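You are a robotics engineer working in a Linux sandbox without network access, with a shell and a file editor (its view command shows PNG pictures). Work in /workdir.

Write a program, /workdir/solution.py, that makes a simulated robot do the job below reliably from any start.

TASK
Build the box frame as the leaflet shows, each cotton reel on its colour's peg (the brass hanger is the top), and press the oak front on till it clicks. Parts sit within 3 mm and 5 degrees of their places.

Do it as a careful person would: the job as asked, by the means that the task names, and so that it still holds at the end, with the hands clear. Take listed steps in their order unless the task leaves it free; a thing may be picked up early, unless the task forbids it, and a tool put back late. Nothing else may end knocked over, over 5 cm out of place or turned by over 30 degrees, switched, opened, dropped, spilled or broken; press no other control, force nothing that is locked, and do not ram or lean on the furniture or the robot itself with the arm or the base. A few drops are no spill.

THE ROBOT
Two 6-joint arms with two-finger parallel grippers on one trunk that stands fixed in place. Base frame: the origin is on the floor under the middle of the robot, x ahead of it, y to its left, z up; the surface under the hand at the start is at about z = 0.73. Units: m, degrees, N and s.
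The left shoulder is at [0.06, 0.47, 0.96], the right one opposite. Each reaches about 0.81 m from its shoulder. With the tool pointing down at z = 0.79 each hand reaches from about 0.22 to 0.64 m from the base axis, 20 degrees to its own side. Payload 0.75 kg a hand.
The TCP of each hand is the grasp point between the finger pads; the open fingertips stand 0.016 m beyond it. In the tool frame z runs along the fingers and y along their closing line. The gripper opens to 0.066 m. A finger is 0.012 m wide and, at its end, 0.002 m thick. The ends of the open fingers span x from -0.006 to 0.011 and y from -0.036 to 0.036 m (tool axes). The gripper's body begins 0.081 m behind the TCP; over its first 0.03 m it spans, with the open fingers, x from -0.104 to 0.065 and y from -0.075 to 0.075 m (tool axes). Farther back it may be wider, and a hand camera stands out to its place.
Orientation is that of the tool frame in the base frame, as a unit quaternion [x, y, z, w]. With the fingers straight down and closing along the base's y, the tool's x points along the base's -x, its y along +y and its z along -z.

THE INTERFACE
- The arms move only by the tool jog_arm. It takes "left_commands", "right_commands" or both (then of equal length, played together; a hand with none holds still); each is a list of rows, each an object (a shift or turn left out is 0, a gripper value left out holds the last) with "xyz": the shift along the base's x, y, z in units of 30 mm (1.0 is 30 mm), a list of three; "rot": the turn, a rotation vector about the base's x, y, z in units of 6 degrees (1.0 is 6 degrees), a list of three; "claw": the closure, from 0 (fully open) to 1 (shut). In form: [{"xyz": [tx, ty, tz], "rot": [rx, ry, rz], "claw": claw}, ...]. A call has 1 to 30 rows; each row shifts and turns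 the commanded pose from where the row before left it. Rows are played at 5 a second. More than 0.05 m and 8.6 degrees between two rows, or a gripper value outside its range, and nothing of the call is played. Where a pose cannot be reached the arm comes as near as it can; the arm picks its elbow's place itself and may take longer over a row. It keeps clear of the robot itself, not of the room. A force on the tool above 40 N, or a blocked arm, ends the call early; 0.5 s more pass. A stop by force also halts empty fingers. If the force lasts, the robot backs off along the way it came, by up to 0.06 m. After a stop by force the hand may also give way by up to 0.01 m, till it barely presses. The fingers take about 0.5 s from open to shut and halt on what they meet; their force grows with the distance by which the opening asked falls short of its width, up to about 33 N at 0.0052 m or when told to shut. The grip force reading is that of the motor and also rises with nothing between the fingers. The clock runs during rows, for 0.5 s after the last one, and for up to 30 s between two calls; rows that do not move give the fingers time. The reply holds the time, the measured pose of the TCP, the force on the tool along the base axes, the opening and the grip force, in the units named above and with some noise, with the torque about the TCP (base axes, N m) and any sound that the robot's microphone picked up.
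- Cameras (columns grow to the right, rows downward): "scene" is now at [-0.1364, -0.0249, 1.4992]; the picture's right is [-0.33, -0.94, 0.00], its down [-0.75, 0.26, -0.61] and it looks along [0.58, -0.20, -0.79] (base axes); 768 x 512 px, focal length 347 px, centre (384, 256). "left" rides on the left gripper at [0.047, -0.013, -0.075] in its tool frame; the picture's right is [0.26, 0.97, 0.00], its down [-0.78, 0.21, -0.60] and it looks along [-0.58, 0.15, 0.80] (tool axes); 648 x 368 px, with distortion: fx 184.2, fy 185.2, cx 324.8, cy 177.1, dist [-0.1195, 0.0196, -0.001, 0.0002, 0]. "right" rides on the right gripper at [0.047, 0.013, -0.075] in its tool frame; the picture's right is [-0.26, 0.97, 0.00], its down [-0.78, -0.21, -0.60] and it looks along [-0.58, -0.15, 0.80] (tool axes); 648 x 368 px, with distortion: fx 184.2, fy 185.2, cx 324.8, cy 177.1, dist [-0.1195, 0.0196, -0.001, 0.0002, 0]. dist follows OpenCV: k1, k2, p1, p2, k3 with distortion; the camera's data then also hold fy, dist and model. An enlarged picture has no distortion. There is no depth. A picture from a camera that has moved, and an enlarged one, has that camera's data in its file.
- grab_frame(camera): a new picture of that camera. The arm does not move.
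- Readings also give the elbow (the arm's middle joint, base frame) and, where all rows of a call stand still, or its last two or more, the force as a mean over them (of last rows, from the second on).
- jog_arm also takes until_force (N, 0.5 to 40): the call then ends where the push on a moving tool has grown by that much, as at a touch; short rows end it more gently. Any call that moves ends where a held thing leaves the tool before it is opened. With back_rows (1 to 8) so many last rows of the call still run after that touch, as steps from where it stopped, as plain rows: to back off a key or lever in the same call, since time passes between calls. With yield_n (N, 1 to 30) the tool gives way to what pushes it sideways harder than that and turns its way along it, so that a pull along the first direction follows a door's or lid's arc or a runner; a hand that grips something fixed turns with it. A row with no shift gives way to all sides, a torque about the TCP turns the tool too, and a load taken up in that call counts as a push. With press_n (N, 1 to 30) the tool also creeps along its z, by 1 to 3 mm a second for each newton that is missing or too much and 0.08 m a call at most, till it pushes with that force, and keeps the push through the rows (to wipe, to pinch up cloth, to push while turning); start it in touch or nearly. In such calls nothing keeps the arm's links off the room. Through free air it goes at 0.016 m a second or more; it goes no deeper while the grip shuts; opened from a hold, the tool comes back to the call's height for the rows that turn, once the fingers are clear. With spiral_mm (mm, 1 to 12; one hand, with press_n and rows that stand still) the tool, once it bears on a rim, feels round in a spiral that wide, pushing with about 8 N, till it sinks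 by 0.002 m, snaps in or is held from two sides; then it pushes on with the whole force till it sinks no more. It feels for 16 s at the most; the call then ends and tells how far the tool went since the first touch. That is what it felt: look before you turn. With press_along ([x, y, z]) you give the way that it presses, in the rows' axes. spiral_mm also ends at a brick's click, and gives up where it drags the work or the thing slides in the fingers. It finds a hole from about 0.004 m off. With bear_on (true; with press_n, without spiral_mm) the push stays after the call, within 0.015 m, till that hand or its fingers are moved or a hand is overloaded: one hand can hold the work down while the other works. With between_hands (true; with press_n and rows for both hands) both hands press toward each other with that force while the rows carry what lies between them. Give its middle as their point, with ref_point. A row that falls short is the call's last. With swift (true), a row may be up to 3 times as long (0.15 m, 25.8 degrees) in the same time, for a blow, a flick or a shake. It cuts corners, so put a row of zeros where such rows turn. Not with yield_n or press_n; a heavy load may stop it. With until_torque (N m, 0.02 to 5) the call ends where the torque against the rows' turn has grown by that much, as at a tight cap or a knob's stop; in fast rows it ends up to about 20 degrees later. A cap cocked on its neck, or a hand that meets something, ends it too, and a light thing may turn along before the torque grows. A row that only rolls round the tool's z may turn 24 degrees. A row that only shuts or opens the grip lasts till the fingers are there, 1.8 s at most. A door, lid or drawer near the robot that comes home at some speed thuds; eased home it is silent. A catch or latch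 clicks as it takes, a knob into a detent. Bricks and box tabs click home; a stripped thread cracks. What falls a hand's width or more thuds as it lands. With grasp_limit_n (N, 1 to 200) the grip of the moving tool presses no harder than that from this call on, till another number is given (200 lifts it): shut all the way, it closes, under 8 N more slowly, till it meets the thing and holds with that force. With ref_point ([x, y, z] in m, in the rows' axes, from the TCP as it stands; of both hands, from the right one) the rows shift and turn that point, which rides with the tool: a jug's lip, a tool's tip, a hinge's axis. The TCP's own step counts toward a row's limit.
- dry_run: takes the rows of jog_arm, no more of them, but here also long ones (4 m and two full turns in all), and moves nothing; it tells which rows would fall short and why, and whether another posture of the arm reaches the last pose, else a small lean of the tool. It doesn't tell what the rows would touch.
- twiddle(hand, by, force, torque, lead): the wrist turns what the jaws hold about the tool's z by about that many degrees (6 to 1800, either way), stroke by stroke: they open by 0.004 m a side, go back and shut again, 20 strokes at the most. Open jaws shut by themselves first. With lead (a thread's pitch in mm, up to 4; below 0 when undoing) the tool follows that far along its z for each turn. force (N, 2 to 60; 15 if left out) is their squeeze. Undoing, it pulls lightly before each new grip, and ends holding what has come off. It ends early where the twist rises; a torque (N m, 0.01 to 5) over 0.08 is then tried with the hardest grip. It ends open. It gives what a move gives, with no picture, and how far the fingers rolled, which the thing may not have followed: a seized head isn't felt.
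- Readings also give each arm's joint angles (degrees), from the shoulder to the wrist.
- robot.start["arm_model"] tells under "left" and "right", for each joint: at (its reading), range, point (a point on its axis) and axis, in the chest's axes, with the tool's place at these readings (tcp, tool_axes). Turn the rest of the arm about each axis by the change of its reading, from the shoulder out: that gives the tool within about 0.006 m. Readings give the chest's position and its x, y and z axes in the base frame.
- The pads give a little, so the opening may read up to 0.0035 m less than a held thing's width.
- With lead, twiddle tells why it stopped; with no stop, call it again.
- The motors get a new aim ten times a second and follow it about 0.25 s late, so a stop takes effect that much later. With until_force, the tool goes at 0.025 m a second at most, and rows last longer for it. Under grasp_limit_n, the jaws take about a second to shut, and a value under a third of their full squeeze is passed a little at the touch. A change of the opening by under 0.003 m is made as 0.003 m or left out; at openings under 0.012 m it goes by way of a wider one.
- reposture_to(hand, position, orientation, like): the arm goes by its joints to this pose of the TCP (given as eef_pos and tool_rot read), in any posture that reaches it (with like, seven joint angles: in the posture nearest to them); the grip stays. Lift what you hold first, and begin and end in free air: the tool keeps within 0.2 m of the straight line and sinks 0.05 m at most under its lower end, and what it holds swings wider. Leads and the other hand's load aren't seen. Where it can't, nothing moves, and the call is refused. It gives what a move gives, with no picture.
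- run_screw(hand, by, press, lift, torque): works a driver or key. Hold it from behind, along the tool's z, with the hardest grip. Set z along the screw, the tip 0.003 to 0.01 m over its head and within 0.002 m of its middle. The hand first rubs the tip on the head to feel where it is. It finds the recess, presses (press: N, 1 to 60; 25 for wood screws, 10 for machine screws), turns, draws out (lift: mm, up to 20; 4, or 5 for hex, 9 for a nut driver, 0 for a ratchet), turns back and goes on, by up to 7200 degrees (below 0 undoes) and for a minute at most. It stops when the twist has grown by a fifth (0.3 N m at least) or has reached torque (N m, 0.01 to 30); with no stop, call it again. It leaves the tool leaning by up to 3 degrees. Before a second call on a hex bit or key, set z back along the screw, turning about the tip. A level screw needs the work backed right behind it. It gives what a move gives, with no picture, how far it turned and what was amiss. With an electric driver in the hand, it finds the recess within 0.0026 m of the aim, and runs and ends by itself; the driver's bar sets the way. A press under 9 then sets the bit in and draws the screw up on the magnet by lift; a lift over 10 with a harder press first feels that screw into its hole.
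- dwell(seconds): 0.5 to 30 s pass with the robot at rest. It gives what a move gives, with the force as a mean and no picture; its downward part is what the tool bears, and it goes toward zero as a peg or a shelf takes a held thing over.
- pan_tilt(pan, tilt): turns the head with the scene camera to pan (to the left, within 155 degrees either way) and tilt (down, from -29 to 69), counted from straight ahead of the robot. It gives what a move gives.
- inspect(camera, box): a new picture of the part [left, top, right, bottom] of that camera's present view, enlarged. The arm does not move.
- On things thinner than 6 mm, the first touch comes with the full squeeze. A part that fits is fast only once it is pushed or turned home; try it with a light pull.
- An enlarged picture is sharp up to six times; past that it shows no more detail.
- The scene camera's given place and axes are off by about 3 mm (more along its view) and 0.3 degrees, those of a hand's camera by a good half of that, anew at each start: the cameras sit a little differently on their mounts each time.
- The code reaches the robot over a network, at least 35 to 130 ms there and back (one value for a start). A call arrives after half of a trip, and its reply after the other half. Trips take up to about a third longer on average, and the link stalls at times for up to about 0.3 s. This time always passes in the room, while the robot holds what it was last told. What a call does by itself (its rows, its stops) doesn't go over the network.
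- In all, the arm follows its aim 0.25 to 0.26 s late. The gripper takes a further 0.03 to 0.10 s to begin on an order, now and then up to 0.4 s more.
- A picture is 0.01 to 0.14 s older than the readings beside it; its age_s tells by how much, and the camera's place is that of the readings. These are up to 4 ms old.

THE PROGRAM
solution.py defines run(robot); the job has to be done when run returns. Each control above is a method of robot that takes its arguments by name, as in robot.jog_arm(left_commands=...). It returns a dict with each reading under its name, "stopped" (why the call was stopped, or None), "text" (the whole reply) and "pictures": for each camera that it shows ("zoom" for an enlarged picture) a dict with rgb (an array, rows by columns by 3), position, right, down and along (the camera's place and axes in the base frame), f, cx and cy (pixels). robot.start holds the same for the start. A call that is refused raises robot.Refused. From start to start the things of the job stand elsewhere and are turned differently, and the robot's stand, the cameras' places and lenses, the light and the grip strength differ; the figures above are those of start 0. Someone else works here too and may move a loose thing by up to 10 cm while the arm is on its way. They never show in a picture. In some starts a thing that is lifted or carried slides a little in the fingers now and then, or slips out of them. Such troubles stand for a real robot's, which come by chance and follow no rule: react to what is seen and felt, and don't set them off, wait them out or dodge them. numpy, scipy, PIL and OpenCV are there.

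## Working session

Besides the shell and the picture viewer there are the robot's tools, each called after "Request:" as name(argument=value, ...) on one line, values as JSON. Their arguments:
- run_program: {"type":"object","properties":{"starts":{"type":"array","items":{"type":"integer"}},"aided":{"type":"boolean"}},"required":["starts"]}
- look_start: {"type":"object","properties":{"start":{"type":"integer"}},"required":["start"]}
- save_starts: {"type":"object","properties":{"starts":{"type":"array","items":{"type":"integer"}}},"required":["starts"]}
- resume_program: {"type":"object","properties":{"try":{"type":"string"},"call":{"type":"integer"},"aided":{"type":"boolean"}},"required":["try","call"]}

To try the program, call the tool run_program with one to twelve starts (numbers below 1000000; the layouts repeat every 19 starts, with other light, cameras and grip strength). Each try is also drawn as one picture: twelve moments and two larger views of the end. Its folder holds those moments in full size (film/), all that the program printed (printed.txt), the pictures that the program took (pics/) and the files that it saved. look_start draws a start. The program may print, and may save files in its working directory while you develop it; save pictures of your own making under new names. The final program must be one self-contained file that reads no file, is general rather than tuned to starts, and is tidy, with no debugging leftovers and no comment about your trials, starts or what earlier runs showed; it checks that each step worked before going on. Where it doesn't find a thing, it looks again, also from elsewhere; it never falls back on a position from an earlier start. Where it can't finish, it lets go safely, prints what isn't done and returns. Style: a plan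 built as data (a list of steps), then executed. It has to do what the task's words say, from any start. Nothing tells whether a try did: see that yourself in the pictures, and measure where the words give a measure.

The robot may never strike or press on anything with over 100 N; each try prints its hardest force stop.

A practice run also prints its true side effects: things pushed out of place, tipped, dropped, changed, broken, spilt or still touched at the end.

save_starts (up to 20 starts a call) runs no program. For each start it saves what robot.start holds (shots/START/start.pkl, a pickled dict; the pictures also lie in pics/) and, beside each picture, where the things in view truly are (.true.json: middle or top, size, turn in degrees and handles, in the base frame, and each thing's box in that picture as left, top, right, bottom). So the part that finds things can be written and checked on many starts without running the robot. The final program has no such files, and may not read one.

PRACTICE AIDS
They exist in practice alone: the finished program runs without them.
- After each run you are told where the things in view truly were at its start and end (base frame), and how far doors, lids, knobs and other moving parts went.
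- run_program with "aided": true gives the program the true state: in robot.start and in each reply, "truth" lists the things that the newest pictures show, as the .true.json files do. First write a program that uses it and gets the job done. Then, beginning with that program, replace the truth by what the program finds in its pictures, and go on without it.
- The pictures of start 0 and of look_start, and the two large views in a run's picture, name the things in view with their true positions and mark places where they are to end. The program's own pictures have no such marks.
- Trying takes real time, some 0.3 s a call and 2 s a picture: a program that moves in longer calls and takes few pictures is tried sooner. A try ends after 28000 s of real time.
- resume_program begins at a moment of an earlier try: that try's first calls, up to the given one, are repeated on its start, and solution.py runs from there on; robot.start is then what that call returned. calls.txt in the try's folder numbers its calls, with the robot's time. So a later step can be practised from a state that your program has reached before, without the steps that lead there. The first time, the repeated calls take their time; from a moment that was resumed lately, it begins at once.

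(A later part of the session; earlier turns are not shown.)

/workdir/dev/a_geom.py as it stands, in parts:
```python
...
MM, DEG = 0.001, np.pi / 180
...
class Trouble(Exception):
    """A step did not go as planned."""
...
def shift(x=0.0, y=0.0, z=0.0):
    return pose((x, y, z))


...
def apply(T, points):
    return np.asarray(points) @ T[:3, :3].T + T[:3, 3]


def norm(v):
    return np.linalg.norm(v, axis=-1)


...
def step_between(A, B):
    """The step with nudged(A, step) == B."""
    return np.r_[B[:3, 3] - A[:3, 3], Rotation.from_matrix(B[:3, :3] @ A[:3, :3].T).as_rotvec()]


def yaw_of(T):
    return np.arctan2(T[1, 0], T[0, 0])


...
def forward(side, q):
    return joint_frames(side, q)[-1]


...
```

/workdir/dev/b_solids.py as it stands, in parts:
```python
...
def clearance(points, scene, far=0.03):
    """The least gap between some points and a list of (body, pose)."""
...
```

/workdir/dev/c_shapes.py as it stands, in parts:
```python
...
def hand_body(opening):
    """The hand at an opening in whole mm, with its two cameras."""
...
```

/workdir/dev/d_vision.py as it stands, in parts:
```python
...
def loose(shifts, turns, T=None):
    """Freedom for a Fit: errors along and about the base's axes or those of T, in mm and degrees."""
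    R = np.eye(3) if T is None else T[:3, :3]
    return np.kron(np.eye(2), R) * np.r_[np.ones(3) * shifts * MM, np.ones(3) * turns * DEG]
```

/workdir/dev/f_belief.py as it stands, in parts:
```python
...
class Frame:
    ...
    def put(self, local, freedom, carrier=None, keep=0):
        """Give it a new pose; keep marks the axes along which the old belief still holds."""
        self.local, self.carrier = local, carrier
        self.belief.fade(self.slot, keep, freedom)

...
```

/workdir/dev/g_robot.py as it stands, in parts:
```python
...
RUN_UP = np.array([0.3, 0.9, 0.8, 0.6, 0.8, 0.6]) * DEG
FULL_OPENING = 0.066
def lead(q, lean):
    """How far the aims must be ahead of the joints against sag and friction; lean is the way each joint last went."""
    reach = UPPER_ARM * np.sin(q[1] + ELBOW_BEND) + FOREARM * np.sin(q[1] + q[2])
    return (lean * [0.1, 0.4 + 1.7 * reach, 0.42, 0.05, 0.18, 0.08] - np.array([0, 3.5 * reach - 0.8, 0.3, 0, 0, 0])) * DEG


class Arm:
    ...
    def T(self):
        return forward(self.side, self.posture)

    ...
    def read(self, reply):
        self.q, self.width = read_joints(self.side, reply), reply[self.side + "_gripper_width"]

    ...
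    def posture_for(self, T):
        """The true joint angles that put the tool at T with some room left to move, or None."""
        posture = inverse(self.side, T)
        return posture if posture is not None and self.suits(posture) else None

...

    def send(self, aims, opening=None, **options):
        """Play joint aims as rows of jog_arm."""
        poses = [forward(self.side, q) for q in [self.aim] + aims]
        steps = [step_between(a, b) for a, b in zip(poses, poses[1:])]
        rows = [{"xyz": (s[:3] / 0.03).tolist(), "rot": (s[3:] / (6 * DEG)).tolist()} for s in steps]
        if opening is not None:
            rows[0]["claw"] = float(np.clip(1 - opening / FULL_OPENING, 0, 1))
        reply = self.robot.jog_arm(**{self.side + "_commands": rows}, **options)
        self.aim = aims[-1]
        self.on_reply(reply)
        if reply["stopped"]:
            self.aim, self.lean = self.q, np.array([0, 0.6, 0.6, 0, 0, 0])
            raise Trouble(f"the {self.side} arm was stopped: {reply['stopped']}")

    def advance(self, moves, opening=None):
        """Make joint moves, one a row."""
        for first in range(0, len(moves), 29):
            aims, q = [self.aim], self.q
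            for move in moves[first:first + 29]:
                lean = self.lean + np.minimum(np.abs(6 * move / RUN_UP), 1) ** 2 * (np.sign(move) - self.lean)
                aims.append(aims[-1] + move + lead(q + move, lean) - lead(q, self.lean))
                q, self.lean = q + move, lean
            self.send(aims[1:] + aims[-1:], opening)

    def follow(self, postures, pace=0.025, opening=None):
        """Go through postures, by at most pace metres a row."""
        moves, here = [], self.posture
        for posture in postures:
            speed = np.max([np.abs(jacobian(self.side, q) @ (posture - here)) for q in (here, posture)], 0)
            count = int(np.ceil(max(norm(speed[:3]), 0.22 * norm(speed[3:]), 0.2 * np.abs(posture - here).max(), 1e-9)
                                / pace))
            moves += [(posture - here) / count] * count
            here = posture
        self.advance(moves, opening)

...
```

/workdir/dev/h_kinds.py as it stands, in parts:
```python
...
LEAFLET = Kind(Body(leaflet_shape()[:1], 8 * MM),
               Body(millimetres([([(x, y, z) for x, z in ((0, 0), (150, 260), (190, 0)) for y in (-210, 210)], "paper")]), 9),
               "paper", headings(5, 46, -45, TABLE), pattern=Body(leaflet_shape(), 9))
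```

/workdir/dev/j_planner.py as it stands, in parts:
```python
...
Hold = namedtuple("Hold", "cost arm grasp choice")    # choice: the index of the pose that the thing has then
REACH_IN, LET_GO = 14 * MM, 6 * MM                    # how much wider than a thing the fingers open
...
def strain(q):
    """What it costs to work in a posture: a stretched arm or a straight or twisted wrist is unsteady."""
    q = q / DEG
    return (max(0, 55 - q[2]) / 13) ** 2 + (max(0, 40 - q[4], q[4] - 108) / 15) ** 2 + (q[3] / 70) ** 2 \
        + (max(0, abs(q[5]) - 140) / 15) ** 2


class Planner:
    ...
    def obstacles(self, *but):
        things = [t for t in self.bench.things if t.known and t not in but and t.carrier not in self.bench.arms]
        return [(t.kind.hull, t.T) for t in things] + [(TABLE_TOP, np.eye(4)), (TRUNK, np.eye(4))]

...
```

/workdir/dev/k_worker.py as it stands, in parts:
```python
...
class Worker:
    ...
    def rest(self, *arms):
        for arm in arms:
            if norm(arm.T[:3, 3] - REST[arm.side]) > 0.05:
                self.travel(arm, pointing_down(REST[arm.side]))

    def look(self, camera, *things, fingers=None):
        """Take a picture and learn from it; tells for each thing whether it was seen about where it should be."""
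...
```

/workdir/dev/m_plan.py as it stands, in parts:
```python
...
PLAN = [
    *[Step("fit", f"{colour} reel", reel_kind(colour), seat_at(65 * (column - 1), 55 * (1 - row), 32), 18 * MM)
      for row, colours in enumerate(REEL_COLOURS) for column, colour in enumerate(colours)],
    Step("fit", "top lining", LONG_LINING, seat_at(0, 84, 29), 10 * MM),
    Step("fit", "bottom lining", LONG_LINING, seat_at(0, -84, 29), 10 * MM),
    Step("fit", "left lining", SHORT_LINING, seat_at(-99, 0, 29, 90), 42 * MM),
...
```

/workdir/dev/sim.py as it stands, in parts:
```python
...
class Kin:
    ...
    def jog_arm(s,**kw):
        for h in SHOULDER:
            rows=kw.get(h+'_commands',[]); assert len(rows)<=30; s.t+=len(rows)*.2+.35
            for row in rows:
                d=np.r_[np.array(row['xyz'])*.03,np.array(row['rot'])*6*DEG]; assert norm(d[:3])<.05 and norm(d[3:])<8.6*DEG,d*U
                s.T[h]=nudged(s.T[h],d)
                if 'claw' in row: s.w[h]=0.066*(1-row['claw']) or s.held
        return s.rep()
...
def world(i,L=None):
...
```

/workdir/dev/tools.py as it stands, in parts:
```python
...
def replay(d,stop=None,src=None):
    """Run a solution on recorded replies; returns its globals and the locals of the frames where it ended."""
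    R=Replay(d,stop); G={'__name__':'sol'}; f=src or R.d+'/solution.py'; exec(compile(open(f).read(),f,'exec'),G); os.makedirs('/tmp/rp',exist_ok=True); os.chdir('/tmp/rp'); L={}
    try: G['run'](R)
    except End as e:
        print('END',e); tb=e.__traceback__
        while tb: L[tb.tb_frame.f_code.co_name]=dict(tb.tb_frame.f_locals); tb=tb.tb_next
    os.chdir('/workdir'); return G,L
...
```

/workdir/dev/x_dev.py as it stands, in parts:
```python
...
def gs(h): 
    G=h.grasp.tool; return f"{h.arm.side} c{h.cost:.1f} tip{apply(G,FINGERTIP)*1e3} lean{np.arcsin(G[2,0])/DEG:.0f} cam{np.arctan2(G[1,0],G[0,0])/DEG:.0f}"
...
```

```bash
cd /workdir; cat dev/k_worker.py dev/m_plan.py dev/x_dev.py dev/x_main.py
```

```text
# ---------------------------------------------------------------- the work

REST = {"left": (0.3, 0.48, 1.08), "right": (0.3, -0.48, 1.08)}


def pointing_down(point, heading=0.0):
    return pose(point, (0, 0, heading)) @ turn(y=np.pi)


class Worker:
    def __init__(self, robot):
        self.bench = Bench(robot)
        self.planner = Planner(self.bench)

    def travel(self, arm, T, opening=None):
        end = arm.reach(T)
        start = arm.run_up(end)
        arm.follow([*self.planner.route(arm, start), *np.linspace(start, end, 3)], opening=opening)

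    def rest(self, *arms):
        for arm in arms:
            if norm(arm.T[:3, 3] - REST[arm.side]) > 0.05:
                self.travel(arm, pointing_down(REST[arm.side]))

    def look(self, camera, *things, fingers=None):
        """Take a picture and learn from it; tells for each thing whether it was seen about where it should be."""
        bench = self.bench
        for arm in bench.arms:
            arm.drift()
        if camera is bench.head:
            size = norm(things[0].kind.body.high - things[0].kind.body.low)
            view = View(camera.enlarge_at(things[0].T[:3, 3] + 0.02 * UP, size + 0.1))
        else:
            view = View(camera.enlarge(HAND_VIEW))
        if fingers:
            bench.observe_fingers(fingers, camera, view)
        return [bench.observe(camera, view, thing, bench.doubt(thing)) for thing in things]

    def survey(self, steps):
        bench = self.bench
        self.rest(*bench.arms)
        bench.aim_head()
        charts = bench.charts()
        bench.find_wall(charts[0])
        parts = [bench.add(step.name, step.kind) for step in steps]
        strips = [part for part in parts if not part.kind.rests]
        for strip, y in zip(strips, RACK_SLOTS):
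            strip.put(shift(0, y * MM, 6 * MM + strip.kind.body.high[2]), loose((2, 0.4, 0.2), (0.5, 0.1, 0.3)), bench.rack)
            strip.known = True
        for thing in [bench.back, bench.rack] + [part for part in parts[::-1] if part not in strips]:
            if not bench.find(thing, charts):
                print("not found:", thing.name)
        bench.find(bench.leaflet, bench.charts(0.75, 1.3))

    def calibrate(self, arm, thing):
        """Learn the arm's errors by looking at a big thing from a few sides."""
        toward = (thing.T[:3, 3] - SHOULDER[arm.side]) * [1, 1, 0]
        point = thing.T[:3, 3] - unit(toward) * max(0.04, norm(toward) - 0.5) + 0.15 * UP
        for turned in (0, -60, 60):
            self.travel(arm, pointing_down(point, np.arctan2(toward[1], toward[0]) + turned * DEG))
            self.look(arm.camera, thing, fingers=arm)

    def approach(self, arm, thing, g, back_off):
        """Bring the open fingers round a thing; back_off(d) shifts a pose d metres out along the way in."""
        def goal(distance):
            return back_off(thing.T @ g.tool, distance)

        self.travel(arm, goal(0.05), g.width + REACH_IN)
        holder = [thing.carrier] if isinstance(thing.carrier, Thing) else []
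        for within in (2 * MM, 1.2 * MM):
            if not self.look(arm.camera, *holder, thing, fingers=arm)[-1]:
                raise Lost(thing)
            arm.settle(goal(0.025), within)
        arm.slide(goal(0), 0.006)
        if not arm.is_at(goal(0), 1.5 * MM) or arm.T[2, 3] > goal(1.5 * MM)[2, 3]:
            arm.slide(goal(0), 0.003)

    def close_on(self, arm, thing, g):
        arm.grip(0)
        if not g.width - 4.5 * MM < arm.width < g.width + 3 * MM:
            raise Trouble(f"the fingers did not close properly on the {thing.name}")

    def take_over(self, arm, thing, g):
        """The thing now rides in this hand, centred and squared by the fingers."""
        thing.pass_to(arm)
        local = thing.local
        if len(thing.kind.twins) > 2:
            across = unit(np.cross(local[:3, 2], np.cross([0, 1, 0], local[:3, 2])))
        else:
            across = local[:3, :3] @ g.tool[:3, 1]
        tip = shift(*FINGERTIP - 6 * MM * UP)
        local = tip @ pose(turn=np.cross(across, [0, 1, 0])) @ inv(tip) @ local
        thing.local = shift(y=-local[1, 3]) @ local
        axes = self.bench.grip_axes(thing)
        rows = np.zeros((6, len(self.bench.belief.spread)))
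        rows[:, thing.slot] = axes @ np.diag([1, 0, 1, 0, 1, 0]) @ np.linalg.inv(axes)
        self.bench.belief.recast(thing.slot, rows, axes @ loose((0.7, 0.25, 0.7), (1.5, 1.0, 0.3)))

    def pick(self, thing, hold):
        arm = hold.arm
        self.approach(arm, thing, hold.grasp, lambda T, d: shift(z=d) @ T)
        self.close_on(arm, thing, hold.grasp)
        self.take_over(arm, thing, hold.grasp)
        arm.slide(shift(z=0.055) @ arm.T, 0.007)

    def hand_over(self, thing, give, T, take):
        giver, taker = give.arm, take.arm
        self.travel(giver, T @ inv(thing.local))
        self.look(self.bench.head, thing)
        self.look(giver.camera, thing)
        self.approach(taker, thing, take.grasp, lambda T, d: T @ shift(z=-d))
        self.close_on(taker, thing, take.grasp)
        self.take_over(taker, thing, take.grasp)
        giver.grip(give.grasp.width + 20 * MM)
        giver.slide(giver.T @ shift(z=-0.05))
        self.rest(giver)

    def lower(self, arm, goal):
        """Go straight down to a pose in short steps. Returns the height that is left when something stops it."""
        lag = 0
        while True:
            gap = arm.T[2, 3] - goal[2, 3]
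            if gap < -0.5 * MM or lag > (2 * MM if gap < 0.8 * MM else 7 * MM):
                return gap
            step = min(9 * MM - lag, gap + 3 * MM)
            arm.slide(shift(z=-step) @ arm.T, 3 * MM)
            lag = max(0, lag + step - (gap - arm.T[2, 3] + goal[2, 3]) - 0.3 * MM)

    def let_go(self, arm, thing):
        """Open as wide as there is room for."""
        scene = self.planner.obstacles(thing)

        def room(spare):
            return min(spare / 2, clearance(apply(arm.T, hand_body(round((arm.width + spare) / MM)).probes), scene) + MM)

        arm.grip(max(arm.width + max(np.arange(6, 21, 2) * MM, key=room), 12.5 * MM))

    def place(self, thing, seat, entry):
        bench, arm = self.bench, thing.carrier

        def goal(height):
            return bench.back.T @ shift(z=height) @ seat @ inv(thing.local)

        self.travel(arm, goal(max(entry + 0.02, 0.045)))
        self.look(bench.head, bench.back, thing)
        if not self.look(arm.camera, bench.back, thing)[0]:
            raise Lost(bench.back)
        for attempt in range(4):
            arm.settle(goal(entry + 5 * MM), 2 * MM)
            self.look(bench.head, bench.back, thing)
            self.look(arm.camera, bench.back, thing)
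            arm.settle(goal(entry + 4 * MM))
            if self.lower(arm, goal(0)) < 2.5 * MM:
                break
            arm.slide(shift(z=0.02) @ arm.T, 0.007)
            bench.back.blur(flat(1, 0.4, bench.back.T))
            thing.blur(bench.doubt(thing) / 3)
        else:
            raise Trouble(f"the {thing.name} does not go in")
        self.let_go(arm, thing)
        thing.put(seat, loose(0.4, 0.3), bench.back)
        bench.back.blur(flat(1, 0.4, bench.back.T))
        arm.slide(shift(z=0.06) @ arm.T, 0.007)

    def fit(self, thing, step):
        seats = [step.seat @ twin for twin in thing.kind.twins]
        first, meeting, last = self.planner.transfer(thing, [self.bench.back.T @ seat for seat in seats])
        self.rest(self.bench.other(first.arm))
        self.pick(thing, first)
        if meeting is not None:
            self.hand_over(thing, first, meeting, last)
        self.place(thing, seats[last.choice], step.entry)


# ---------------------------------------------------------------- the plan, as the leaflet has it

Step = namedtuple("Step", "action name kind seat entry")    # entry: the height over its seat where a part first fits in


def seat_at(x, y, z, heading=0):
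    """A place in the back's frame (mm, degrees)."""
    return pose(np.array([x, y, z]) * MM, (0, 0, heading * DEG))


PLAN = [
    *[Step("fit", f"{colour} reel", reel_kind(colour), seat_at(65 * (column - 1), 55 * (1 - row), 32), 18 * MM)
      for row, colours in enumerate(REEL_COLOURS) for column, colour in enumerate(colours)],
    Step("fit", "top lining", LONG_LINING, seat_at(0, 84, 29), 10 * MM),
    Step("fit", "bottom lining", LONG_LINING, seat_at(0, -84, 29), 10 * MM),
    Step("fit", "left lining", SHORT_LINING, seat_at(-99, 0, 29, 90), 42 * MM),
    Step("fit", "right lining", SHORT_LINING, seat_at(99, 0, 29, 90), 42 * MM),
    Step("fit", "upper long divider", LONG_DIVIDER, seat_at(0, 27.5, 34), 32 * MM),
    Step("fit", "lower long divider", LONG_DIVIDER, seat_at(0, -27.5, 34), 32 * MM),
    Step("fit", "left short divider", SHORT_DIVIDER, seat_at(-32.5, 0, 34, 90), 32 * MM),
    Step("fit", "right short divider", SHORT_DIVIDER, seat_at(32.5, 0, 34, 90), 32 * MM),
    Step("cover", "oak front", FRONT, seat_at(0, 0, 8), 42 * MM),
]


# ================= development only
import pickle,time,os
np.set_printoptions(precision=1,suppress=True,linewidth=220)
U=np.array([1e3]*3+[1/DEG]*3)
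LOG=[]; DRAW=True
def log(*a): LOG.append(f'[{len(REC.calls)}] '+' '.join(str(x) for x in a))
class Rec:
    def __init__(s,robot): s.r=robot; s.start=robot.start; s.Refused=robot.Refused; s.calls=[]; s.truth=robot.start.get('truth')
    def __getattr__(s,name):
        def f(**kw):
            r=getattr(s.r,name)(**kw); s.calls.append((name,kw,{**r,'pictures':{k:{a:b for a,b in p.items() if a!='rgb'} for k,p in r['pictures'].items()}}))
            s.truth=r.get('truth') or s.truth
            for l in r['text'].split('\n'):
                if not l.startswith(('t:','left_','right_','chest','head','left j','right j','stops so')) and name=='jog_arm': log('  >',l[:200])
            return r
        return f
    def save(s):
        pickle.dump((s.start,s.calls),open('rec.pkl','wb')); open('log.txt','w').write('\n'.join(LOG)+'\n')
def overlay(view,fit):
    if not hasattr(view,'im'): view.im=np.clip(view.rgb,0,255).astype('u1')[...,::-1].copy(); view.n=len(REC.calls)
    if hasattr(fit,'good') and len(fit.good)==len(fit.edges.at):
        for p,g in zip(np.rint(fit.edges.at).astype(int),fit.good): view.im[p[1],p[0]]=(0,255,0) if g else (255,0,255)
    os.makedirs('ov',exist_ok=True); cv2.imwrite(f'ov/{view.n:04d}.jpg',view.im,[1,92,cv2.IMWRITE_JPEG_SAMPLING_FACTOR,cv2.IMWRITE_JPEG_SAMPLING_FACTOR_444])
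_match=Bench.match
def match(self,camera,view,frame,body,others,doubt=None):
    T=frame.T; fit,acc=_match(self,camera,view,frame,body,others,doubt)
    log('   fit',camera.name,getattr(frame,'name','fingers'),'wide' if doubt is not None else '',f'{fit.match:.2f} n{fit.count:.0f}',step_between(T,fit.T)*U); k=len(LOG)-1
    if DRAW and doubt is None: overlay(view,fit)
    def a():
        LOG[k]+=' *'; acc()
    return fit,a
Bench.match=match
def dev(main):
    def run(robot):
        global REC
        REC=Rec(robot); t0=time.time()
        try: main(REC)
        finally: REC.save(); print('calls',len(REC.calls),'real',round(time.time()-t0),'cpu',round(time.process_time()))
    return run
def gs(h): 
    G=h.grasp.tool; return f"{h.arm.side} c{h.cost:.1f} tip{apply(G,FINGERTIP)*1e3} lean{np.arcsin(G[2,0])/DEG:.0f} cam{np.arctan2(G[1,0],G[0,0])/DEG:.0f}"
def wrap(cls,name,after=None,before=None):
    f=getattr(cls,name)
    def g(self,*a,**k):
        if before: before(self,*a,**k)
        r=f(self,*a,**k)
        if after: after(self,r,*a,**k)
        return r
    setattr(cls,name,g)
wrap(Planner,'transfer',lambda s,r,t,*a:log('PLAN',t.name,gs(r[0]),'|',None if r[1] is None else (r[1][:3,3]*1e3,round(yaw_of(r[1])/DEG)),'|',gs(r[2])))
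wrap(Arm,'settle',lambda s,r,g,*a,**k:log('  settled',step_between(g,s.T)*U))
wrap(Arm,'grip',lambda s,r,o,**k:log('  grip',s.side,round(o*1e3,1),s.width))
wrap(Worker,'lower',lambda s,r,arm,g,*a:log('  LOWER',round(r*1e3,1),step_between(g,arm.T)*U,s.bench.reply[arm.side+'_force']))
def _names(G):
    d={'C:'+k:v for k,v in G.items() if isinstance(v,type) and v.__module__==G['Arm'].__module__}
    d.update({'K:'+k:v for k,v in G.items() if isinstance(v,(G['Kind'],G['Body']))}); d.update({'P:'+s.name:s.kind for s in G['PLAN'] if 'reel' in s.name}); return d
def dump_state(w,path,G=None):
    G=G or globals(); ids={id(v):k for k,v in _names(G).items()}; ids[id(w.bench.robot)]='robot'
    class P(pickle.Pickler):
        def persistent_id(s,o): return 'none' if isinstance(o,np.ndarray) and o.ndim==3 and o.shape[0]>300 else ids.get(id(o))
    os.makedirs(os.path.dirname(path),exist_ok=True); P(open(path,'wb')).dump(w)
def load_state(robot,path):
    d=_names(globals()); d['robot']=robot; d['none']=None
    class Q(pickle.Unpickler):
        def persistent_load(s,k): return d[k]
    return Q(open(path,'rb')).load()
RESUME=None
def main(robot):
    if RESUME: w=load_state(robot,RESUME); b=w.bench
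    else:
        w=Worker(robot); b=w.bench; w.survey(PLAN); w.calibrate(b.left,b.rack); w.rest(b.left); w.calibrate(b.right,b.back)
    for step in PLAN[:-1]:
        t=[t for t in b.things if t.name==step.name][0]
        if t.carrier is b.back: continue
        dump_state(w,f'state/{len(REC.calls)}.pkl'); w.fit(t,step)
    w.rest(*b.arms); w.look(b.head,b.back); dump_state(w,f'state/{len(REC.calls)}.pkl')
run=dev(main)
```

```bash
cd /workdir; cat dev/sim.py dev/tools.py dev/build.py dev/mont.py; cat /tmp/t.py; cat dev/x_front.py; ls runs/021_start5 runs/021_start5/state; tail -15 runs/021_start5/log.txt
```

```text
# kinematic dry run of the logic, no pictures
exec(open('/workdir/dev/tools.py').read()); exec(open('/workdir/dev/x_dev.py').read())
class Kin:
    Refused=Exception
    def __init__(s,i):
        s.start=pickle.load(open(f'/workdir/shots/{i}/start.pkl','rb')); s.T={h:forward(h,read_joints(h,s.start)) for h in SHOULDER}; s.w={h:0.066 for h in SHOULDER}; s.held=0; s.t=0
    def rep(s):
        r=dict(stopped=None,text='',pictures={},t=s.t)
        for h,T in s.T.items():
            q=inverse(h,T); assert q is not None,'reach'
            r.update({h+'_eef_pos':T[:3,3],h+'_tool_rot':Rotation.from_matrix(T[:3,:3]).as_quat(),h+'_joint angles':np.insert(q/DEG*JOINT_SIGN[h],2,0),h+'_gripper_width':s.w[h],h+'_force':[0,0,0]})
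        return r
    def jog_arm(s,**kw):
        for h in SHOULDER:
            rows=kw.get(h+'_commands',[]); assert len(rows)<=30; s.t+=len(rows)*.2+.35
            for row in rows:
                d=np.r_[np.array(row['xyz'])*.03,np.array(row['rot'])*6*DEG]; assert norm(d[:3])<.05 and norm(d[3:])<8.6*DEG,d*U
                s.T[h]=nudged(s.T[h],d)
                if 'claw' in row: s.w[h]=0.066*(1-row['claw']) or s.held
        return s.rep()
def layout(i):
    f=f'/workdir/dev/layouts/{i}.pkl'
    if not os.path.exists(f):
        os.makedirs(os.path.dirname(f),exist_ok=True); R=Kin(i); b=Bench(R); p=R.start['pictures']['scene']; tr=truth(i)
        out={'back':truth_box(tr[0]),'rack':truth_rack(tr)}; out.update({t['name'].replace('cotton ',''):shift(*t['centre']) for t in tr[9:]})
        ch=[Chart(p,None,[0.47,y,TABLE]) for y in (-.48,-.12)]; b.find_wall(ch[0]); out['wall']=b.wall.T; taken=[(BACK.hull,out['back']),(RACK.hull,out['rack'])]
        for n,K,cs in (('oak front',FRONT,ch),('leaflet',LEAFLET,[Chart(p,None,[0.85,y,TABLE]) for y in (-.3,.06)]),('black reel',reel_kind('black'),ch),('white reel',reel_kind('white'),ch)):
            c=[x for c in cs for x in c.candidates(K.pattern or K.body,K.rests,taken,2) if 'reel' not in n or x[1][0,3]<.5 and x[1][1,3]<-.25]; out[n]=max(c,key=lambda x:x[0])[1]
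        pickle.dump(out,open(f,'wb'))
    return pickle.load(open(f,'rb'))
def world(i,L=None):
    global REC
    R=Kin(i); REC=Rec(R); w=Worker(REC); b=w.bench; L=L or layout(i); LOG.clear()
    parts=[b.add(s.name,s.kind) for s in PLAN[:18]]
    for t,y in zip(parts[9:17],RACK_SLOTS): t.put(shift(0,y*MM,6*MM+t.kind.body.high[2]),loose(1,1),b.rack)
    for t in b.things:
        t.known=True
        if t.name in L: t.put(L[t.name],loose(1,1))
    w.look=lambda cam,*ts,**k:[True]*len(ts); co=w.close_on
    def close_on(arm,t,g): R.held=g.width; co(arm,t,g)
    w.close_on=close_on
    return w,b,parts
import sys,pickle,json,glob,os,time
from PIL import Image
for f in sorted(glob.glob('/workdir/dev/[a-w]_*.py')): exec(compile(open(f).read(),f,'exec'))
exec(open('/workdir/dev/par.py').read())
np.set_printoptions(precision=2,suppress=True,linewidth=200)
def load(f):
    f=f[:-4] if f.endswith('.png') else f
    p=json.load(open(f+'.json')); p['rgb']=np.array(Image.open(f+'.png').convert('RGB')); return p
def draw(view,items,sc=2,crop=None):
    im=cv2.resize(np.clip(view.rgb,0,255).astype('u1'),None,fx=sc,fy=sc,interpolation=cv2.INTER_CUBIC)
    for it in items:
        if isinstance(it,Fit):
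            if not hasattr(it,'edges'): continue
            pts,good=it.edges.at,it.good
        elif isinstance(it,Edges): pts,good=it.at,np.full(len(it.at),2)
        else: pts,good=np.atleast_2d(it),np.full(len(np.atleast_2d(it)),2)
        for p,g in zip(pts,good):
            u,v=np.rint((p+0.5)*sc-0.5).astype(int)
            if 0<=u<im.shape[1]-1 and 0<=v<im.shape[0]-1: im[v:v+(2 if sc>1 else 1),u:u+(2 if sc>1 else 1)]=[(255,0,0),(0,255,0),(0,255,255)][int(g)]
    if crop: im=im[int(crop[1]*sc):int(crop[3]*sc),int(crop[0]*sc):int(crop[2]*sc)]
    return im
def sheet(ims,cols,out='/tmp/a.png'):
    h=max(i.shape[0] for i in ims); w=max(i.shape[1] for i in ims); rows=(len(ims)+cols-1)//cols
    M=np.zeros((rows*h,cols*w,3),'u1')
    for k,i in enumerate(ims): M[k//cols*h:k//cols*h+i.shape[0],k%cols*w:k%cols*w+i.shape[1]]=i
    Image.fromarray(M).save(out)
def label(im,t):
    im=np.ascontiguousarray(im); cv2.putText(im,str(t),(3,14),0,0.5,(255,0,255),1); return im
U=np.array([1e3]*3+[1/DEG]*3)
def rd(r,h): return pose(r[h+'_eef_pos'],Rotation.from_quat(r[h+'_tool_rot']).as_rotvec())
def untint(t): return np.clip(np.exp(t@np.linalg.inv(WEIGH_COLOUR*[2.2,3.4,3.4]))-25,0,255).astype('u1')
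def render(view,scene,step=1):
    u,v=np.meshgrid(np.arange(0,view.size[0],step),np.arange(0,view.size[1],step))
    return np.clip(np.exp(cast(view.eye,view.rays(np.stack([u,v],-1).reshape(-1,2)),scene)[1]),0,255).astype('u1').reshape(*u.shape,3)
class End(BaseException): pass
class Replay:
    Refused=type('Refused',(Exception,),{})
    def __init__(s,d,stop=None):
        s.d=glob.glob(f'/workdir/runs/{d}*')[0] if not os.path.isdir(f'/workdir/runs/{d}') else f'/workdir/runs/{d}'; s.start,s.calls=pickle.load(open(s.d+'/rec.pkl','rb')); s.k=0; s.stop=stop or len(s.calls)
        fs=sorted((f for f in glob.glob(s.d+'/pics/*.png') if '/000_' not in f[-16:]),key=lambda f:int(os.path.basename(f).split('_')[0])); s.files=dict(zip([k+1 for k,c in enumerate(s.calls) if c[2]['pictures']],fs))
    def reply(s,n):
        r=dict(s.calls[n-1][2]); r['pictures']={k:dict(p,rgb=np.array(Image.open(s.files[n]).convert('RGB'))) for k,p in r['pictures'].items()}; return r
    def __getattr__(s,name):
        def f(**kw):
            if s.k>=s.stop or s.calls[s.k][0]!=name: raise End(f'call {s.k+1} {name}')
            s.k+=1; return s.reply(s.k)
        return f
def replay(d,stop=None,src=None):
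    """Run a solution on recorded replies; returns its globals and the locals of the frames where it ended."""
    R=Replay(d,stop); G={'__name__':'sol'}; f=src or R.d+'/solution.py'; exec(compile(open(f).read(),f,'exec'),G); os.makedirs('/tmp/rp',exist_ok=True); os.chdir('/tmp/rp'); L={}
    try: G['run'](R)
    except End as e:
        print('END',e); tb=e.__traceback__
        while tb: L[tb.tb_frame.f_code.co_name]=dict(tb.tb_frame.f_locals); tb=tb.tb_next
    os.chdir('/workdir'); return G,L
if os.path.exists('/tmp/a.png'): os.remove('/tmp/a.png')
def track(run,side):
    """per jog call of one arm: n, t, rows, aim, q, torque, width"""
    R=Replay(run); q=read_joints(side,R.start); A=forward(side,q-np.array([0,.5,.5,0,0,0])*(q[1]+q[2]+q[4]-np.pi)); out=[]
    for n,(name,kw,r) in enumerate(R.calls,1):
        if side+'_eef_pos' not in r: continue
        rows=kw.get(side+'_commands',[])
        for row in rows: A=nudged(A,np.r_[np.array(row.get('xyz',[0,0,0]))*.03,np.array(row.get('rot',[0,0,0]))*6*DEG])
        q=read_joints(side,r)
        if r['stopped']: A=forward(side,q)
        if rows or name=='dwell': out.append((n,r['t'],len(rows),inverse(side,A,q),q,jacobian(side,q).T@np.r_[r[side+'_force'],np.cross(-HAND*forward(side,q)[:3,2],r[side+'_force'])],r[side+'_gripper_width'],A,r))
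    return out
def surveys(): return sorted(glob.glob('/workdir/runs/020_*'))+['/workdir/runs/019_start5']
def survey_charts(d):
    R=Replay(os.path.basename(d)); n=[k+1 for k,c in enumerate(R.calls) if c[0]=='inspect'][:3]
    return [Chart(R.reply(k)['pictures']['zoom'],None,[.47,-.48+j*CHART_WIDTH,TABLE]) for j,k in enumerate(n)], int(d.split('start')[1])%19
#!/usr/bin/env python3
import sys,glob
fs=sorted(glob.glob('/workdir/dev/[a-w]_*.py'))+['/workdir/dev/'+f for f in sys.argv[1:]]
s=''.join(open(f).read() for f in fs); compile(s,'solution.py','exec'); open('/workdir/solution.py','w').write(s); print(len(s.splitlines()),'lines')
#!/usr/bin/env python3
import sys
from PIL import Image, ImageDraw
# mont.py out cols scale files...
out,cols,sc=sys.argv[1],int(sys.argv[2]),float(sys.argv[3]); fs=sys.argv[4:]
ims=[Image.open(f).convert('RGB') for f in fs]
ims=[i.resize((int(i.width*sc),int(i.height*sc)),Image.LANCZOS) for i in ims]
w=max(i.width for i in ims);h=max(i.height for i in ims)
M=Image.new('RGB',(w*cols,h*((len(ims)+cols-1)//cols)))
for k,i in enumerate(ims):
    ImageDraw.Draw(i).text((3,3),fs[k].split('/')[-1][:-4],fill=(255,0,255))
    M.paste(i,(w*(k%cols),h*(k//cols)))
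M.save(out)
exec(open('/workdir/dev/sim.py').read())
for i in map(int,sys.argv[1:]):
    w,b,parts=world(i); t0=time.time(); w.rest(*b.arms); w.calibrate(b.left,b.rack); w.rest(b.left); w.calibrate(b.right,b.back)
    try:
        for t,s in zip(parts[:17],PLAN): w.fit(t,s)
    except Trouble as e: print('TROUBLE',t.name,e)
    print(i,len(REC.calls),round(REC.r.t),round(time.time()-t0)); 
    if len(sys.argv)<3: print('\n'.join(l for l in LOG if 'PLAN' in l))
def down(p,yaw=0,lean=0): return pose(p,(0,0,yaw*DEG))@turn(y=np.pi-lean*DEG)
def setup(robot):
    b=Bench(robot); P=Planner(b)
    for arm,p in ((b.left,(0.3,0.5,1.08)),(b.right,(0.3,-0.49,1.08))): arm.follow(P.route(arm,inverse(arm.side,down(p))))
    b.aim_head(); ch=b.charts()
    for k,K in enumerate([LONG_LINING]*2+[SHORT_LINING]*2+[LONG_DIVIDER]*2+[SHORT_DIVIDER]*2):
        s=b.add('s%d'%k,K); s.put(shift(0,RACK_SLOTS[k]*MM,6*MM+K.body.high[2]),loose(1,1),b.rack); s.known=True
    fr=b.add('front',FRONT); b.find_wall(ch[0])
    for t in [b.rack,b.back,fr,b.leaflet]+[b.add(c,reel_kind(c)) for c in 'red orange yellow green blue purple pink black white'.split()]:
        if not b.find(t,b.charts(0.75,1.3) if t is b.leaflet else ch): print('MISSING',t.name)
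        log(t.name,t.T[:3,3]*1e3,yaw_of(t.T)/DEG)
    return b,P,fr
def look(b,arm,*things,scene=True,fingers=False):
    v=View(arm.camera.enlarge(HAND_VIEW))
    if fingers: b.observe_fingers(arm,arm.camera,v)
    for t in things: b.observe(arm.camera,v,t)
    if scene:
        v=View(b.head.enlarge_at(things[0].T[:3,3],0.42))
        for t in things: b.observe(b.head,v,t)
        if fingers: b.observe_fingers(arm,b.head,v)
def main(robot):
    b,P,fr=setup(robot); arm=b.right
    for yaw in (30,):
        arm.follow(P.route(arm,arm.posture_for(down(b.back.T[:3,3]+[-0.03,-0.04,0.13],yaw,0)))); look(b,arm,b.back,fingers=True)
    def sc(d=None): return b.observe(b.head,View(b.head.enlarge_at(fr.T[:3,3]+[0,0,.03],0.42)),fr,d)
    for th in (10,20,30,42):
        t=th*DEG; inner=np.array([0,-98+5*np.tan(t-5.5*DEG),46.5]); w=(inner[1]+122)/np.cos(t); mid=inner-w/2*np.array([0,np.cos(t),np.sin(t)])
        gs=[Grasp(turn(z=sy*DEG)@shift(*mid*MM)@turn(x=t)@turn(y=np.pi)@turn(z=flip*DEG)@shift(*-FINGERTIP),w*MM,0) for sy in (90,270) for flip in (0,180)]
        g=max(gs,key=lambda g:(fr.T@g.tool)[1,3]+0.01*(fr.T@g.tool)[0,0]); G=g.tool; print('theta',th,round(w,1))
        goal=lambda z: shift(z=z)@fr.T@G
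        arm.grip(g.width+0.008); arm.follow(P.route(arm,arm.posture_for(goal(0.05)))); look(b,arm,fr,fingers=True)
        arm.settle(goal(0.025),MM); arm.settle(goal(0.004)); look(b,arm,fr,fingers=True); arm.settle(goal(0.001)); arm.grip(g.width+0.002)
        for k in range(3): arm.slide(shift(z=-0.002)@arm.T)
        print('err',step_between(goal(0),arm.T)*U)
        arm.grip(0); sc(loose(3,3)); print('shut',arm.width,step_between(goal(0),arm.T)*U); b.head.enlarge_at(arm.T[:3,3],0.1)
        T0=level(fr.T,TABLE); fr.pass_to(arm); L0=fr.local; A0=arm.T
        try:
          for z in (2,3,4,6,8,10,10,10,10,10,6,10,6,3,0):
            arm.slide(shift(z=z*MM)@A0,0.002); fr.blur(loose(1.5,1.5)); sc()
            print(z,b.reply['t'],arm.width,b.reply['right_force'][2],b.reply['right_moment'][:2],'pose',(step_between(T0,fr.T)*U)[2:5],'slip',(step_between(inv(L0),inv(fr.local))*U)[[2,3,4]])
        except Trouble as e: print(str(e)[40:90])
        arm.relax(); arm.grip(g.width+0.012); fr.put(level(fr.T,TABLE),flat(3,2,fr.T)); arm.slide(shift(z=0.05)@arm.T); sc(flat(10,5,fr.T))
run=dev(main)
runs/021_start5:
calls.txt
film
film.png
log.txt
ov
pics
printed.txt
rec.pkl
solution.py
state

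runs/021_start5/state:
116.pkl
137.pkl
156.pkl
176.pkl
196.pkl
219.pkl
23.pkl
243.pkl
263.pkl
287.pkl
326.pkl
44.pkl
70.pkl
92.pkl
[312]    fit right right lining wide 0.82 n70 [-0.   0.1 -0.2  0.3 -0.6 -0. ]
[313]   settled [-0.7 -0.8 -0.5 -0.   0.1  0.1]
[314]    fit scene back  0.91 n463 [ 0.  -0.  -0.3  0.1 -0.   0. ] *
[314]    fit scene right lining  0.88 n99 [ 0.3  0.1  0.3 -0.1 -0.  -0. ] *
[315]    fit right back  0.92 n80 [-0.  -0.2  0.3 -0.1 -0.  -0. ] *
[315]    fit right right lining  0.80 n71 [-0.   0.  -0.   0.1 -0.  -0. ] *
[318]   settled [-0.1  0.6  0.5 -0.  -0.2  0.2]
[324]   LOWER -0.7 [ 0.9  0.2 -0.7 -0.1 -0.2 -0. ] [5.0, 1.6, 7.6]
[325]   grip right 20.7 0.0208
[326] PLAN upper long divider left c0.2 tip[15.  0.  4.] lean30 cam180 | None | left c0.2 tip[15.  0.  4.] lean30 cam180
[329]    fit left fingers  0.84 n110 [ 0.  0. -0.  0. -0. -0.] *
[329]    fit left rack  0.77 n547 [-0.6  3.3 -1.4  0.5  0.1 -0.2] *
[329]    fit left rack wide 0.78 n565 [-0.6  3.3 -1.5  0.4  0.3 -0.2]
[329]    fit left upper long divider  0.49 n90 [-0.1  0.  -0.   0.1  0.  -0. ]
[329]    fit left upper long divider wide 0.50 n92 [-0.1  0.  -0.1  0.1  0.  -0. ]
```

```bash
cd /workdir; tail -40 runs/021_start38/log.txt; ls runs/021_start38/ov | tail -8; ls runs/021_start5/ov | tail -3
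```

```text
[192]    fit right white reel  0.76 n49 [-0.6 -0.4  0.6 -0.   0.   0.1] *
[192]    fit right white reel wide 0.77 n51 [-0.6 -0.4  0.9  0.  -0.1  0. ]
[193]   settled [ 0.4  0.4  0.4 -0.  -0.1 -0.2]
[194]    fit right fingers  1.00 n130 [ 0.  -0.  -0.1  0.  -0.   0. ] *
[194]    fit right white reel  0.86 n61 [-0.1 -0.3  0.6 -0.  -0.   0.1] *
[194]   settled [ 0.4  0.7  0.  -0.  -0.  -0.3]
[196]   grip right 0.0 0.0248
[199]    fit scene back  0.81 n615 [ 0.1  0.   0.1 -0.   0.  -0. ] *
[199]    fit scene white reel  0.83 n35 [-0.1 -0.6  0.1  0.3 -0.2 -0. ] *
[200]    fit right back  0.88 n253 [-0.8  0.2 -0.2 -0.1  0.  -0. ] *
[200]    fit right white reel  0.91 n64 [-0.   0.  -0.   0.2  0.1 -0.1] *
[201]   settled [ 0.8 -0.1  0.6  0.1 -0.1  0.1]
[202]    fit scene back  0.82 n621 [ 0.1 -0.1  0.2 -0.   0.   0. ] *
[202]    fit scene white reel  0.91 n37 [-0.2  0.3 -0.3  0.1  0.  -0. ] *
[203]    fit right back  0.93 n273 [-0.3 -0.3 -1.  -0.1 -0.   0. ] *
[203]    fit right white reel  0.89 n62 [ 0.  -0.   0.1  0.1 -0.  -0. ] *
[204]   settled [-0.5  0.2 -0.4 -0.1  0.1  0. ]
[208]   LOWER 0.1 [ 0.   0.2  0.1 -0.  -0.1 -0.2] [0.0, -2.0, 19.9]
[209]   grip right 38.8 0.0386
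[210] PLAN top lining left c0.4 tip[-90.   0.   3.] lean20 cam-0 | None | left c0.4 tip[-90.   0.   3.] lean20 cam-0
[214]    fit left fingers  0.97 n125 [ 0.1  0.1  0.  -0.   0.  -0. ] *
[214]    fit left rack  0.80 n293 [ 0.5  0.6  0.7  0.   0.  -0.2] *
[214]    fit left rack wide 0.80 n294 [ 0.5  0.6  0.7  0.  -0.  -0.2]
[214]    fit left top lining  0.95 n77 [ 0. -0. -0. -0.  0. -0.] *
[215]   settled [-0.1  1.7 -1.7  0.3 -0.  -0. ]
[216]    fit left fingers  0.95 n122 [ 0.1  0.1  0.  -0.   0.   0. ] *
[216]    fit left rack  0.85 n249 [ 0.5  0.2  0.6 -0.  -0.1  0. ] *
[216]    fit left top lining  0.96 n71 [ 0.1  0.  -0.  -0.   0.  -0. ] *
[218]   settled [-0.2 -0.1  0.3 -0.2 -0.  -0.3]
[221]   grip left 0.0 0.0069
[226]    fit scene back  0.84 n654 [ 0.2 -0.1  0.  -0.   0.1 -0. ] *
[226]    fit scene top lining  0.87 n104 [-0.4  2.2 -3.   0.3 -0.   0. ] *
[227]    fit left back  0.84 n206 [-0.1  0.3  0.9  0.1  0.1  0.1] *
[227]    fit left top lining  0.97 n60 [-0.   0.2 -0.3  0.  -0.1  0. ] *
[228]   settled [0.1 0.7 0.1 0.2 0.  0. ]
[229]    fit scene back  0.79 n613 [-0. -0.  0. -0. -0.  0.] *
[229]    fit scene back wide 0.79 n616 [ 0. -0.  0. -0. -0.  0.]
[229]    fit scene top lining  0.94 n150 [-0.3  0.2 -0.5  0.1 -0.  -0. ] *
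[230]    fit left back  0.84 n119 [ 0.4 -0.2  1.  -0.  -0.   0.1] *
[230]    fit left top lining  0.99 n60 [-0.  -0.  -0.2  0.  -0.   0. ] *
0202.jpg
0203.jpg
0214.jpg
0216.jpg
0226.jpg
0227.jpg
0229.jpg
0230.jpg
0314.jpg
0315.jpg
0329.jpg
```

```bash
cd /workdir; dev/mont.py /tmp/a.png 3 1 runs/021_start5/ov/0329.jpg runs/021_start38/ov/0230.jpg  runs/021_start38/ov/0229.jpg; tail -5 runs/021_start38/calls.txt | cut -c1-600; cat runs/021_start38/printed.txt | tail -30 | cut -c1-200
```

```text
226 417.3 s inspect
227 417.6 s inspect
228 419.5 s jog_arm
229 419.6 s inspect
230 420.1 s inspect
  File "solution.py", line 1476, in main
    dump_state(w,f'state/{len(REC.calls)}.pkl'); w.fit(t,step)
                                                 ~~~~~^^^^^^^^
  File "solution.py", line 1374, in fit
    self.place(thing, seats[last.choice], step.entry)
    ~~~~~~~~~~^^^^^^^^^^^^^^^^^^^^^^^^^^^^^^^^^^^^^^^
  File "solution.py", line 1354, in place
    arm.settle(goal(entry + 4 * MM))
    ~~~~~~~~~~^^^^^^^^^^^^^^^^^^^^^^
  File "solution.py", line 1447, in g
    r=f(self,*a,**k)
  File "solution.py", line 857, in settle
    self.follow([start, *np.linspace(start, end, 4)], 0.014)
    ~~~~~~~~~~~^^^^^^^^^^^^^^^^^^^^^^^^^^^^^^^^^^^^^^^^^^^^^
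  File "solution.py", line 832, in follow
    self.advance(moves, opening)
    ~~~~~~~~~~~~^^^^^^^^^^^^^^^^
  File "solution.py", line 821, in advance
    self.send(aims[1:] + aims[-1:], opening)
    ~~~~~~~~~^^^^^^^^^^^^^^^^^^^^^^^^^^^^^^^
  File "solution.py", line 806, in send
    reply = self.robot.jog_arm(**{self.side + "_commands": rows}, **options)
  File "solution.py", line 1412, in f
    r=getattr(s.r,name)(**kw); s.calls.append((name,kw,{**r,'pictures':{k:{a:b for a,b in p.items() if a!='rgb'} for k,p in r['pictures'].items()}}))
           ~~~~~~~~~~~~^^
Refused: row 1 steps farther than a row can; nothing moved
```

View /tmp/a.png

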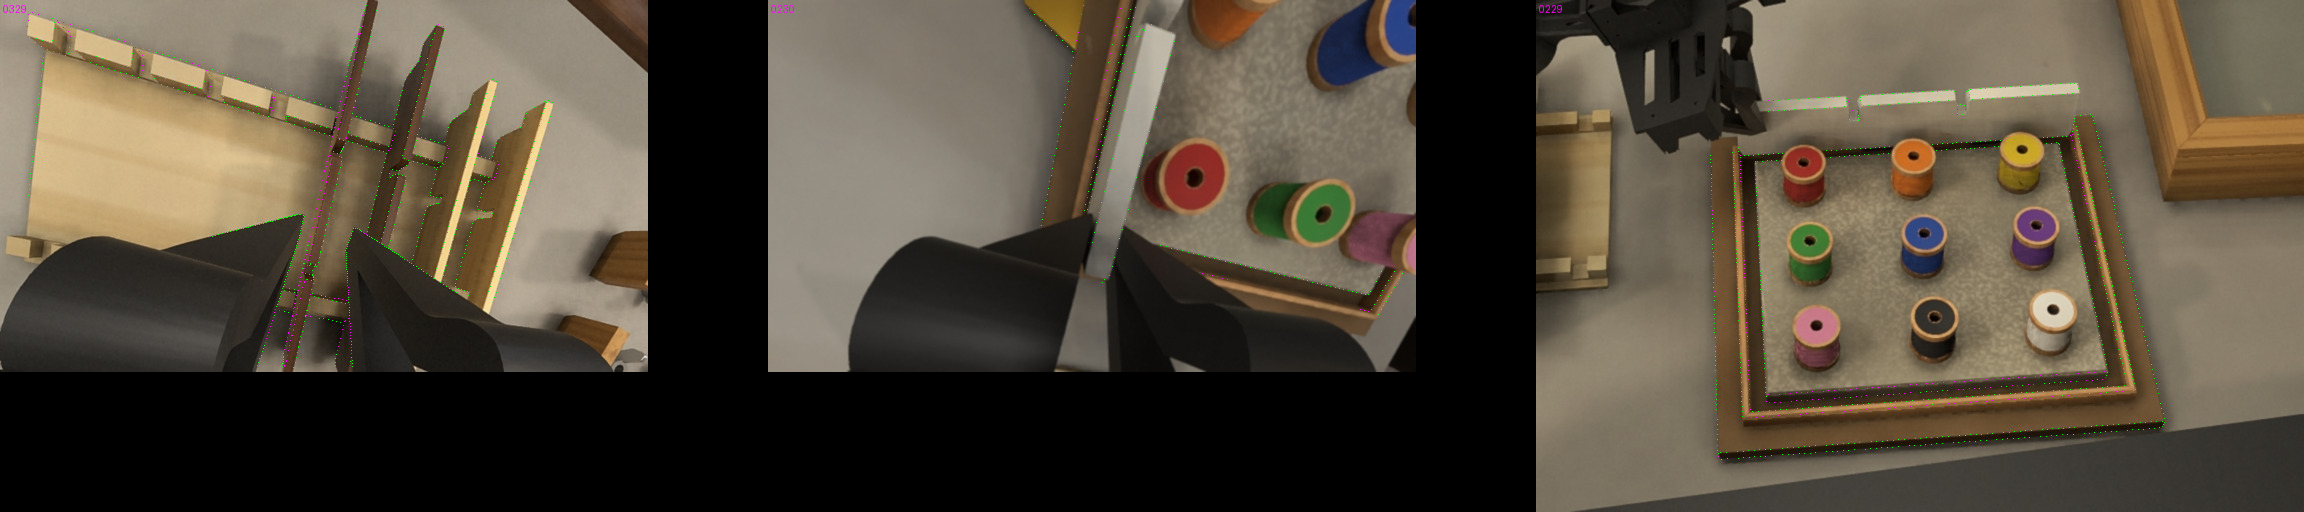

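```bash
cd /workdir; cat > /tmp/r.py <<'E'
exec(open('/workdir/dev/tools.py').read())
G,L=replay('021_start38')
print(L.keys())
s=L['send']; print(np.array(s['steps'])*U); print(np.array(s['aims'])/DEG, s['self'].aim/DEG)
f=L['follow']; print(np.array(f['postures'])/DEG, f['self'].posture/DEG, f['self'].errors/DEG)
E
python3 /tmp/r.py 2>&1 | tail -80
```

```text
calls 230 real 44 cpu 60
END call 231 jog_arm
dict_keys(['replay', 'run', 'main', 'fit', 'place', 'g', 'settle', 'follow', 'advance', 'send', 'f'])
[[  5.1 -12.3  48.3  -3.   -3.   -0.2]
 [  0.    0.    0.    0.    0.    0. ]
 [ -4.4   9.2 -39.8   2.5   2.4   0.2]
 [ -0.2   1.1  -4.5   0.1   0.3   0. ]
 [ -0.2   1.2  -4.5   0.1   0.3   0. ]
 [  0.    0.    0.    0.    0.    0. ]]
[[ -49.3   56.9   42.2  -14.4   64.9 -126.9]
 [ -49.3   56.9   42.2  -14.4   64.9 -126.9]
 [ -49.    60.    43.3  -14.7   64.3 -126.5]
 [ -48.9   60.3   43.6  -14.9   64.  -126.3]
 [ -48.8   60.6   43.9  -15.1   63.7 -126.1]
 [ -48.8   60.6   43.9  -15.1   63.7 -126.1]] [ -48.8   60.5   43.9  -14.9   64.  -126.2]
[[ -49.4   59.1   45.2  -16.    61.6 -128.8]
 [ -49.4   59.1   45.2  -16.    61.6 -128.8]
 [ -49.3   59.4   45.4  -16.2   61.3 -128.6]
 [ -49.2   59.7   45.7  -16.4   61.  -128.4]
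 [ -49.1   60.    46.   -16.6   60.8 -128.2]] [ -49.1   60.    46.   -16.5   61.  -128.3] [[ 0.1 -0.7  1.2 -1.9 -2.6 -2. ]
 [-0.   0.2  0.1  0.1 -0.   0.1]]
```

```bash
cd /workdir; python3 - <<'E'
import re
f='dev/g_robot.py'; s=open(f).read()
old=s[s.index("    def send(self"):s.index("    def follow(self")]
new='''    def send(self, aims, opening=None, **options):
        """Play joint aims as rows of jog_arm."""
        path = [self.aim]
        for aim in aims:
            step = step_between(forward(self.side, path[-1]), forward(self.side, aim))
            path += list(np.linspace(path[-1], aim, 2 + int(max(norm(step[:3]) / 0.047, norm(step[3:]) / (8 * DEG))))[1:])
        for first in range(0, len(path) - 1, 30):
            poses = [forward(self.side, q) for q in path[first:first + 31]]
            steps = [step_between(a, b) for a, b in zip(poses, poses[1:])]
            rows = [{"xyz": (s[:3] / 0.03).tolist(), "rot": (s[3:] / (6 * DEG)).tolist()} for s in steps]
            if opening is not None:
                rows[0]["claw"] = float(np.clip(1 - opening / FULL_OPENING, 0, 1))
            reply = self.robot.jog_arm(**{self.side + "_commands": rows}, **options)
            self.aim = path[first + len(rows)]
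            self.on_reply(reply)
            if reply["stopped"]:
                self.aim, self.lean = self.q, np.array([0, 0.6, 0.6, 0, 0, 0])
                raise Trouble(f"the {self.side} arm was stopped: {reply['stopped']}")

    def advance(self, moves, opening=None):
        """Make joint moves, one a row."""
        aims, q = [self.aim], self.q
        for move in moves:
            lean = self.lean + np.minimum(np.abs(6 * move / RUN_UP), 1) ** 2 * (np.sign(move) - self.lean)
            aims.append(aims[-1] + move + lead(q + move, lean) - lead(q, self.lean))
            q, self.lean = q + move, lean
        self.send(aims[1:] + aims[-1:], opening)

'''
s=s.replace(old,new); open(f,'w').write(s)
f='dev/k_worker.py'; s=open(f).read()
s=s.replace("if not self.look(arm.camera, *holder, thing, fingers=arm)[-1]:","if not any(self.look(arm.camera, *holder, thing, fingers=arm)):")
open(f,'w').write(s)
E
cat > /tmp/r.py <<'E'
exec(open('/workdir/dev/sim.py').read())
for i in (8,9,12):
    w,b,parts=world(i); w.rest(*b.arms)
    for t,s in zip(parts[:11],PLAN): t.put(s.seat,loose(.1,.1),b.back)
    t=parts[11]; T=b.back.T@PLAN[11].seat; sc=w.planner.obstacles(t)
    print(i,'seat',T[:3,3],yaw_of(T)/DEG,'leaflet',b.leaflet.T[:3,3],yaw_of(b.leaflet.T)/DEG)
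    out=[]
    for g in t.kind.grasps:
        tool=T@g.tool; q=b.right.posture_for(tool); q2=b.right.posture_for(shift(z=.05)@tool)
        if q is None: continue
        pr=hand_body(round((g.width+LET_GO)/MM)).probes; near=pr[:,2]>-34*MM
        out.append((gs(Hold(strain(q),b.right,g,0)),q2 is not None,round(clearance(apply(tool,pr[~near]),sc)*1e3,1),round(clearance(apply(tool,pr[near]),sc)*1e3,1),round(clearance(apply(tool,pr),[(LEAFLET.hull,b.leaflet.T)])*1e3,1)))
    for o in out[::3]: print(o)
E
python3 /tmp/r.py 2>&1 | tail -80
```

```text
8 seat [ 0.6 -0.1  0.8] -83.28915860866961 leaflet [0.7 0.  0.7] -10.909968304601481
9 seat [ 0.6 -0.   0.8] -88.42462117845815 leaflet [ 0.8 -0.   0.7] 2.3064304183471527
12 seat [ 0.6 -0.1  0.8] -82.35150820851533 leaflet [ 0.7 -0.2  0.7] -4.696486593936627
```

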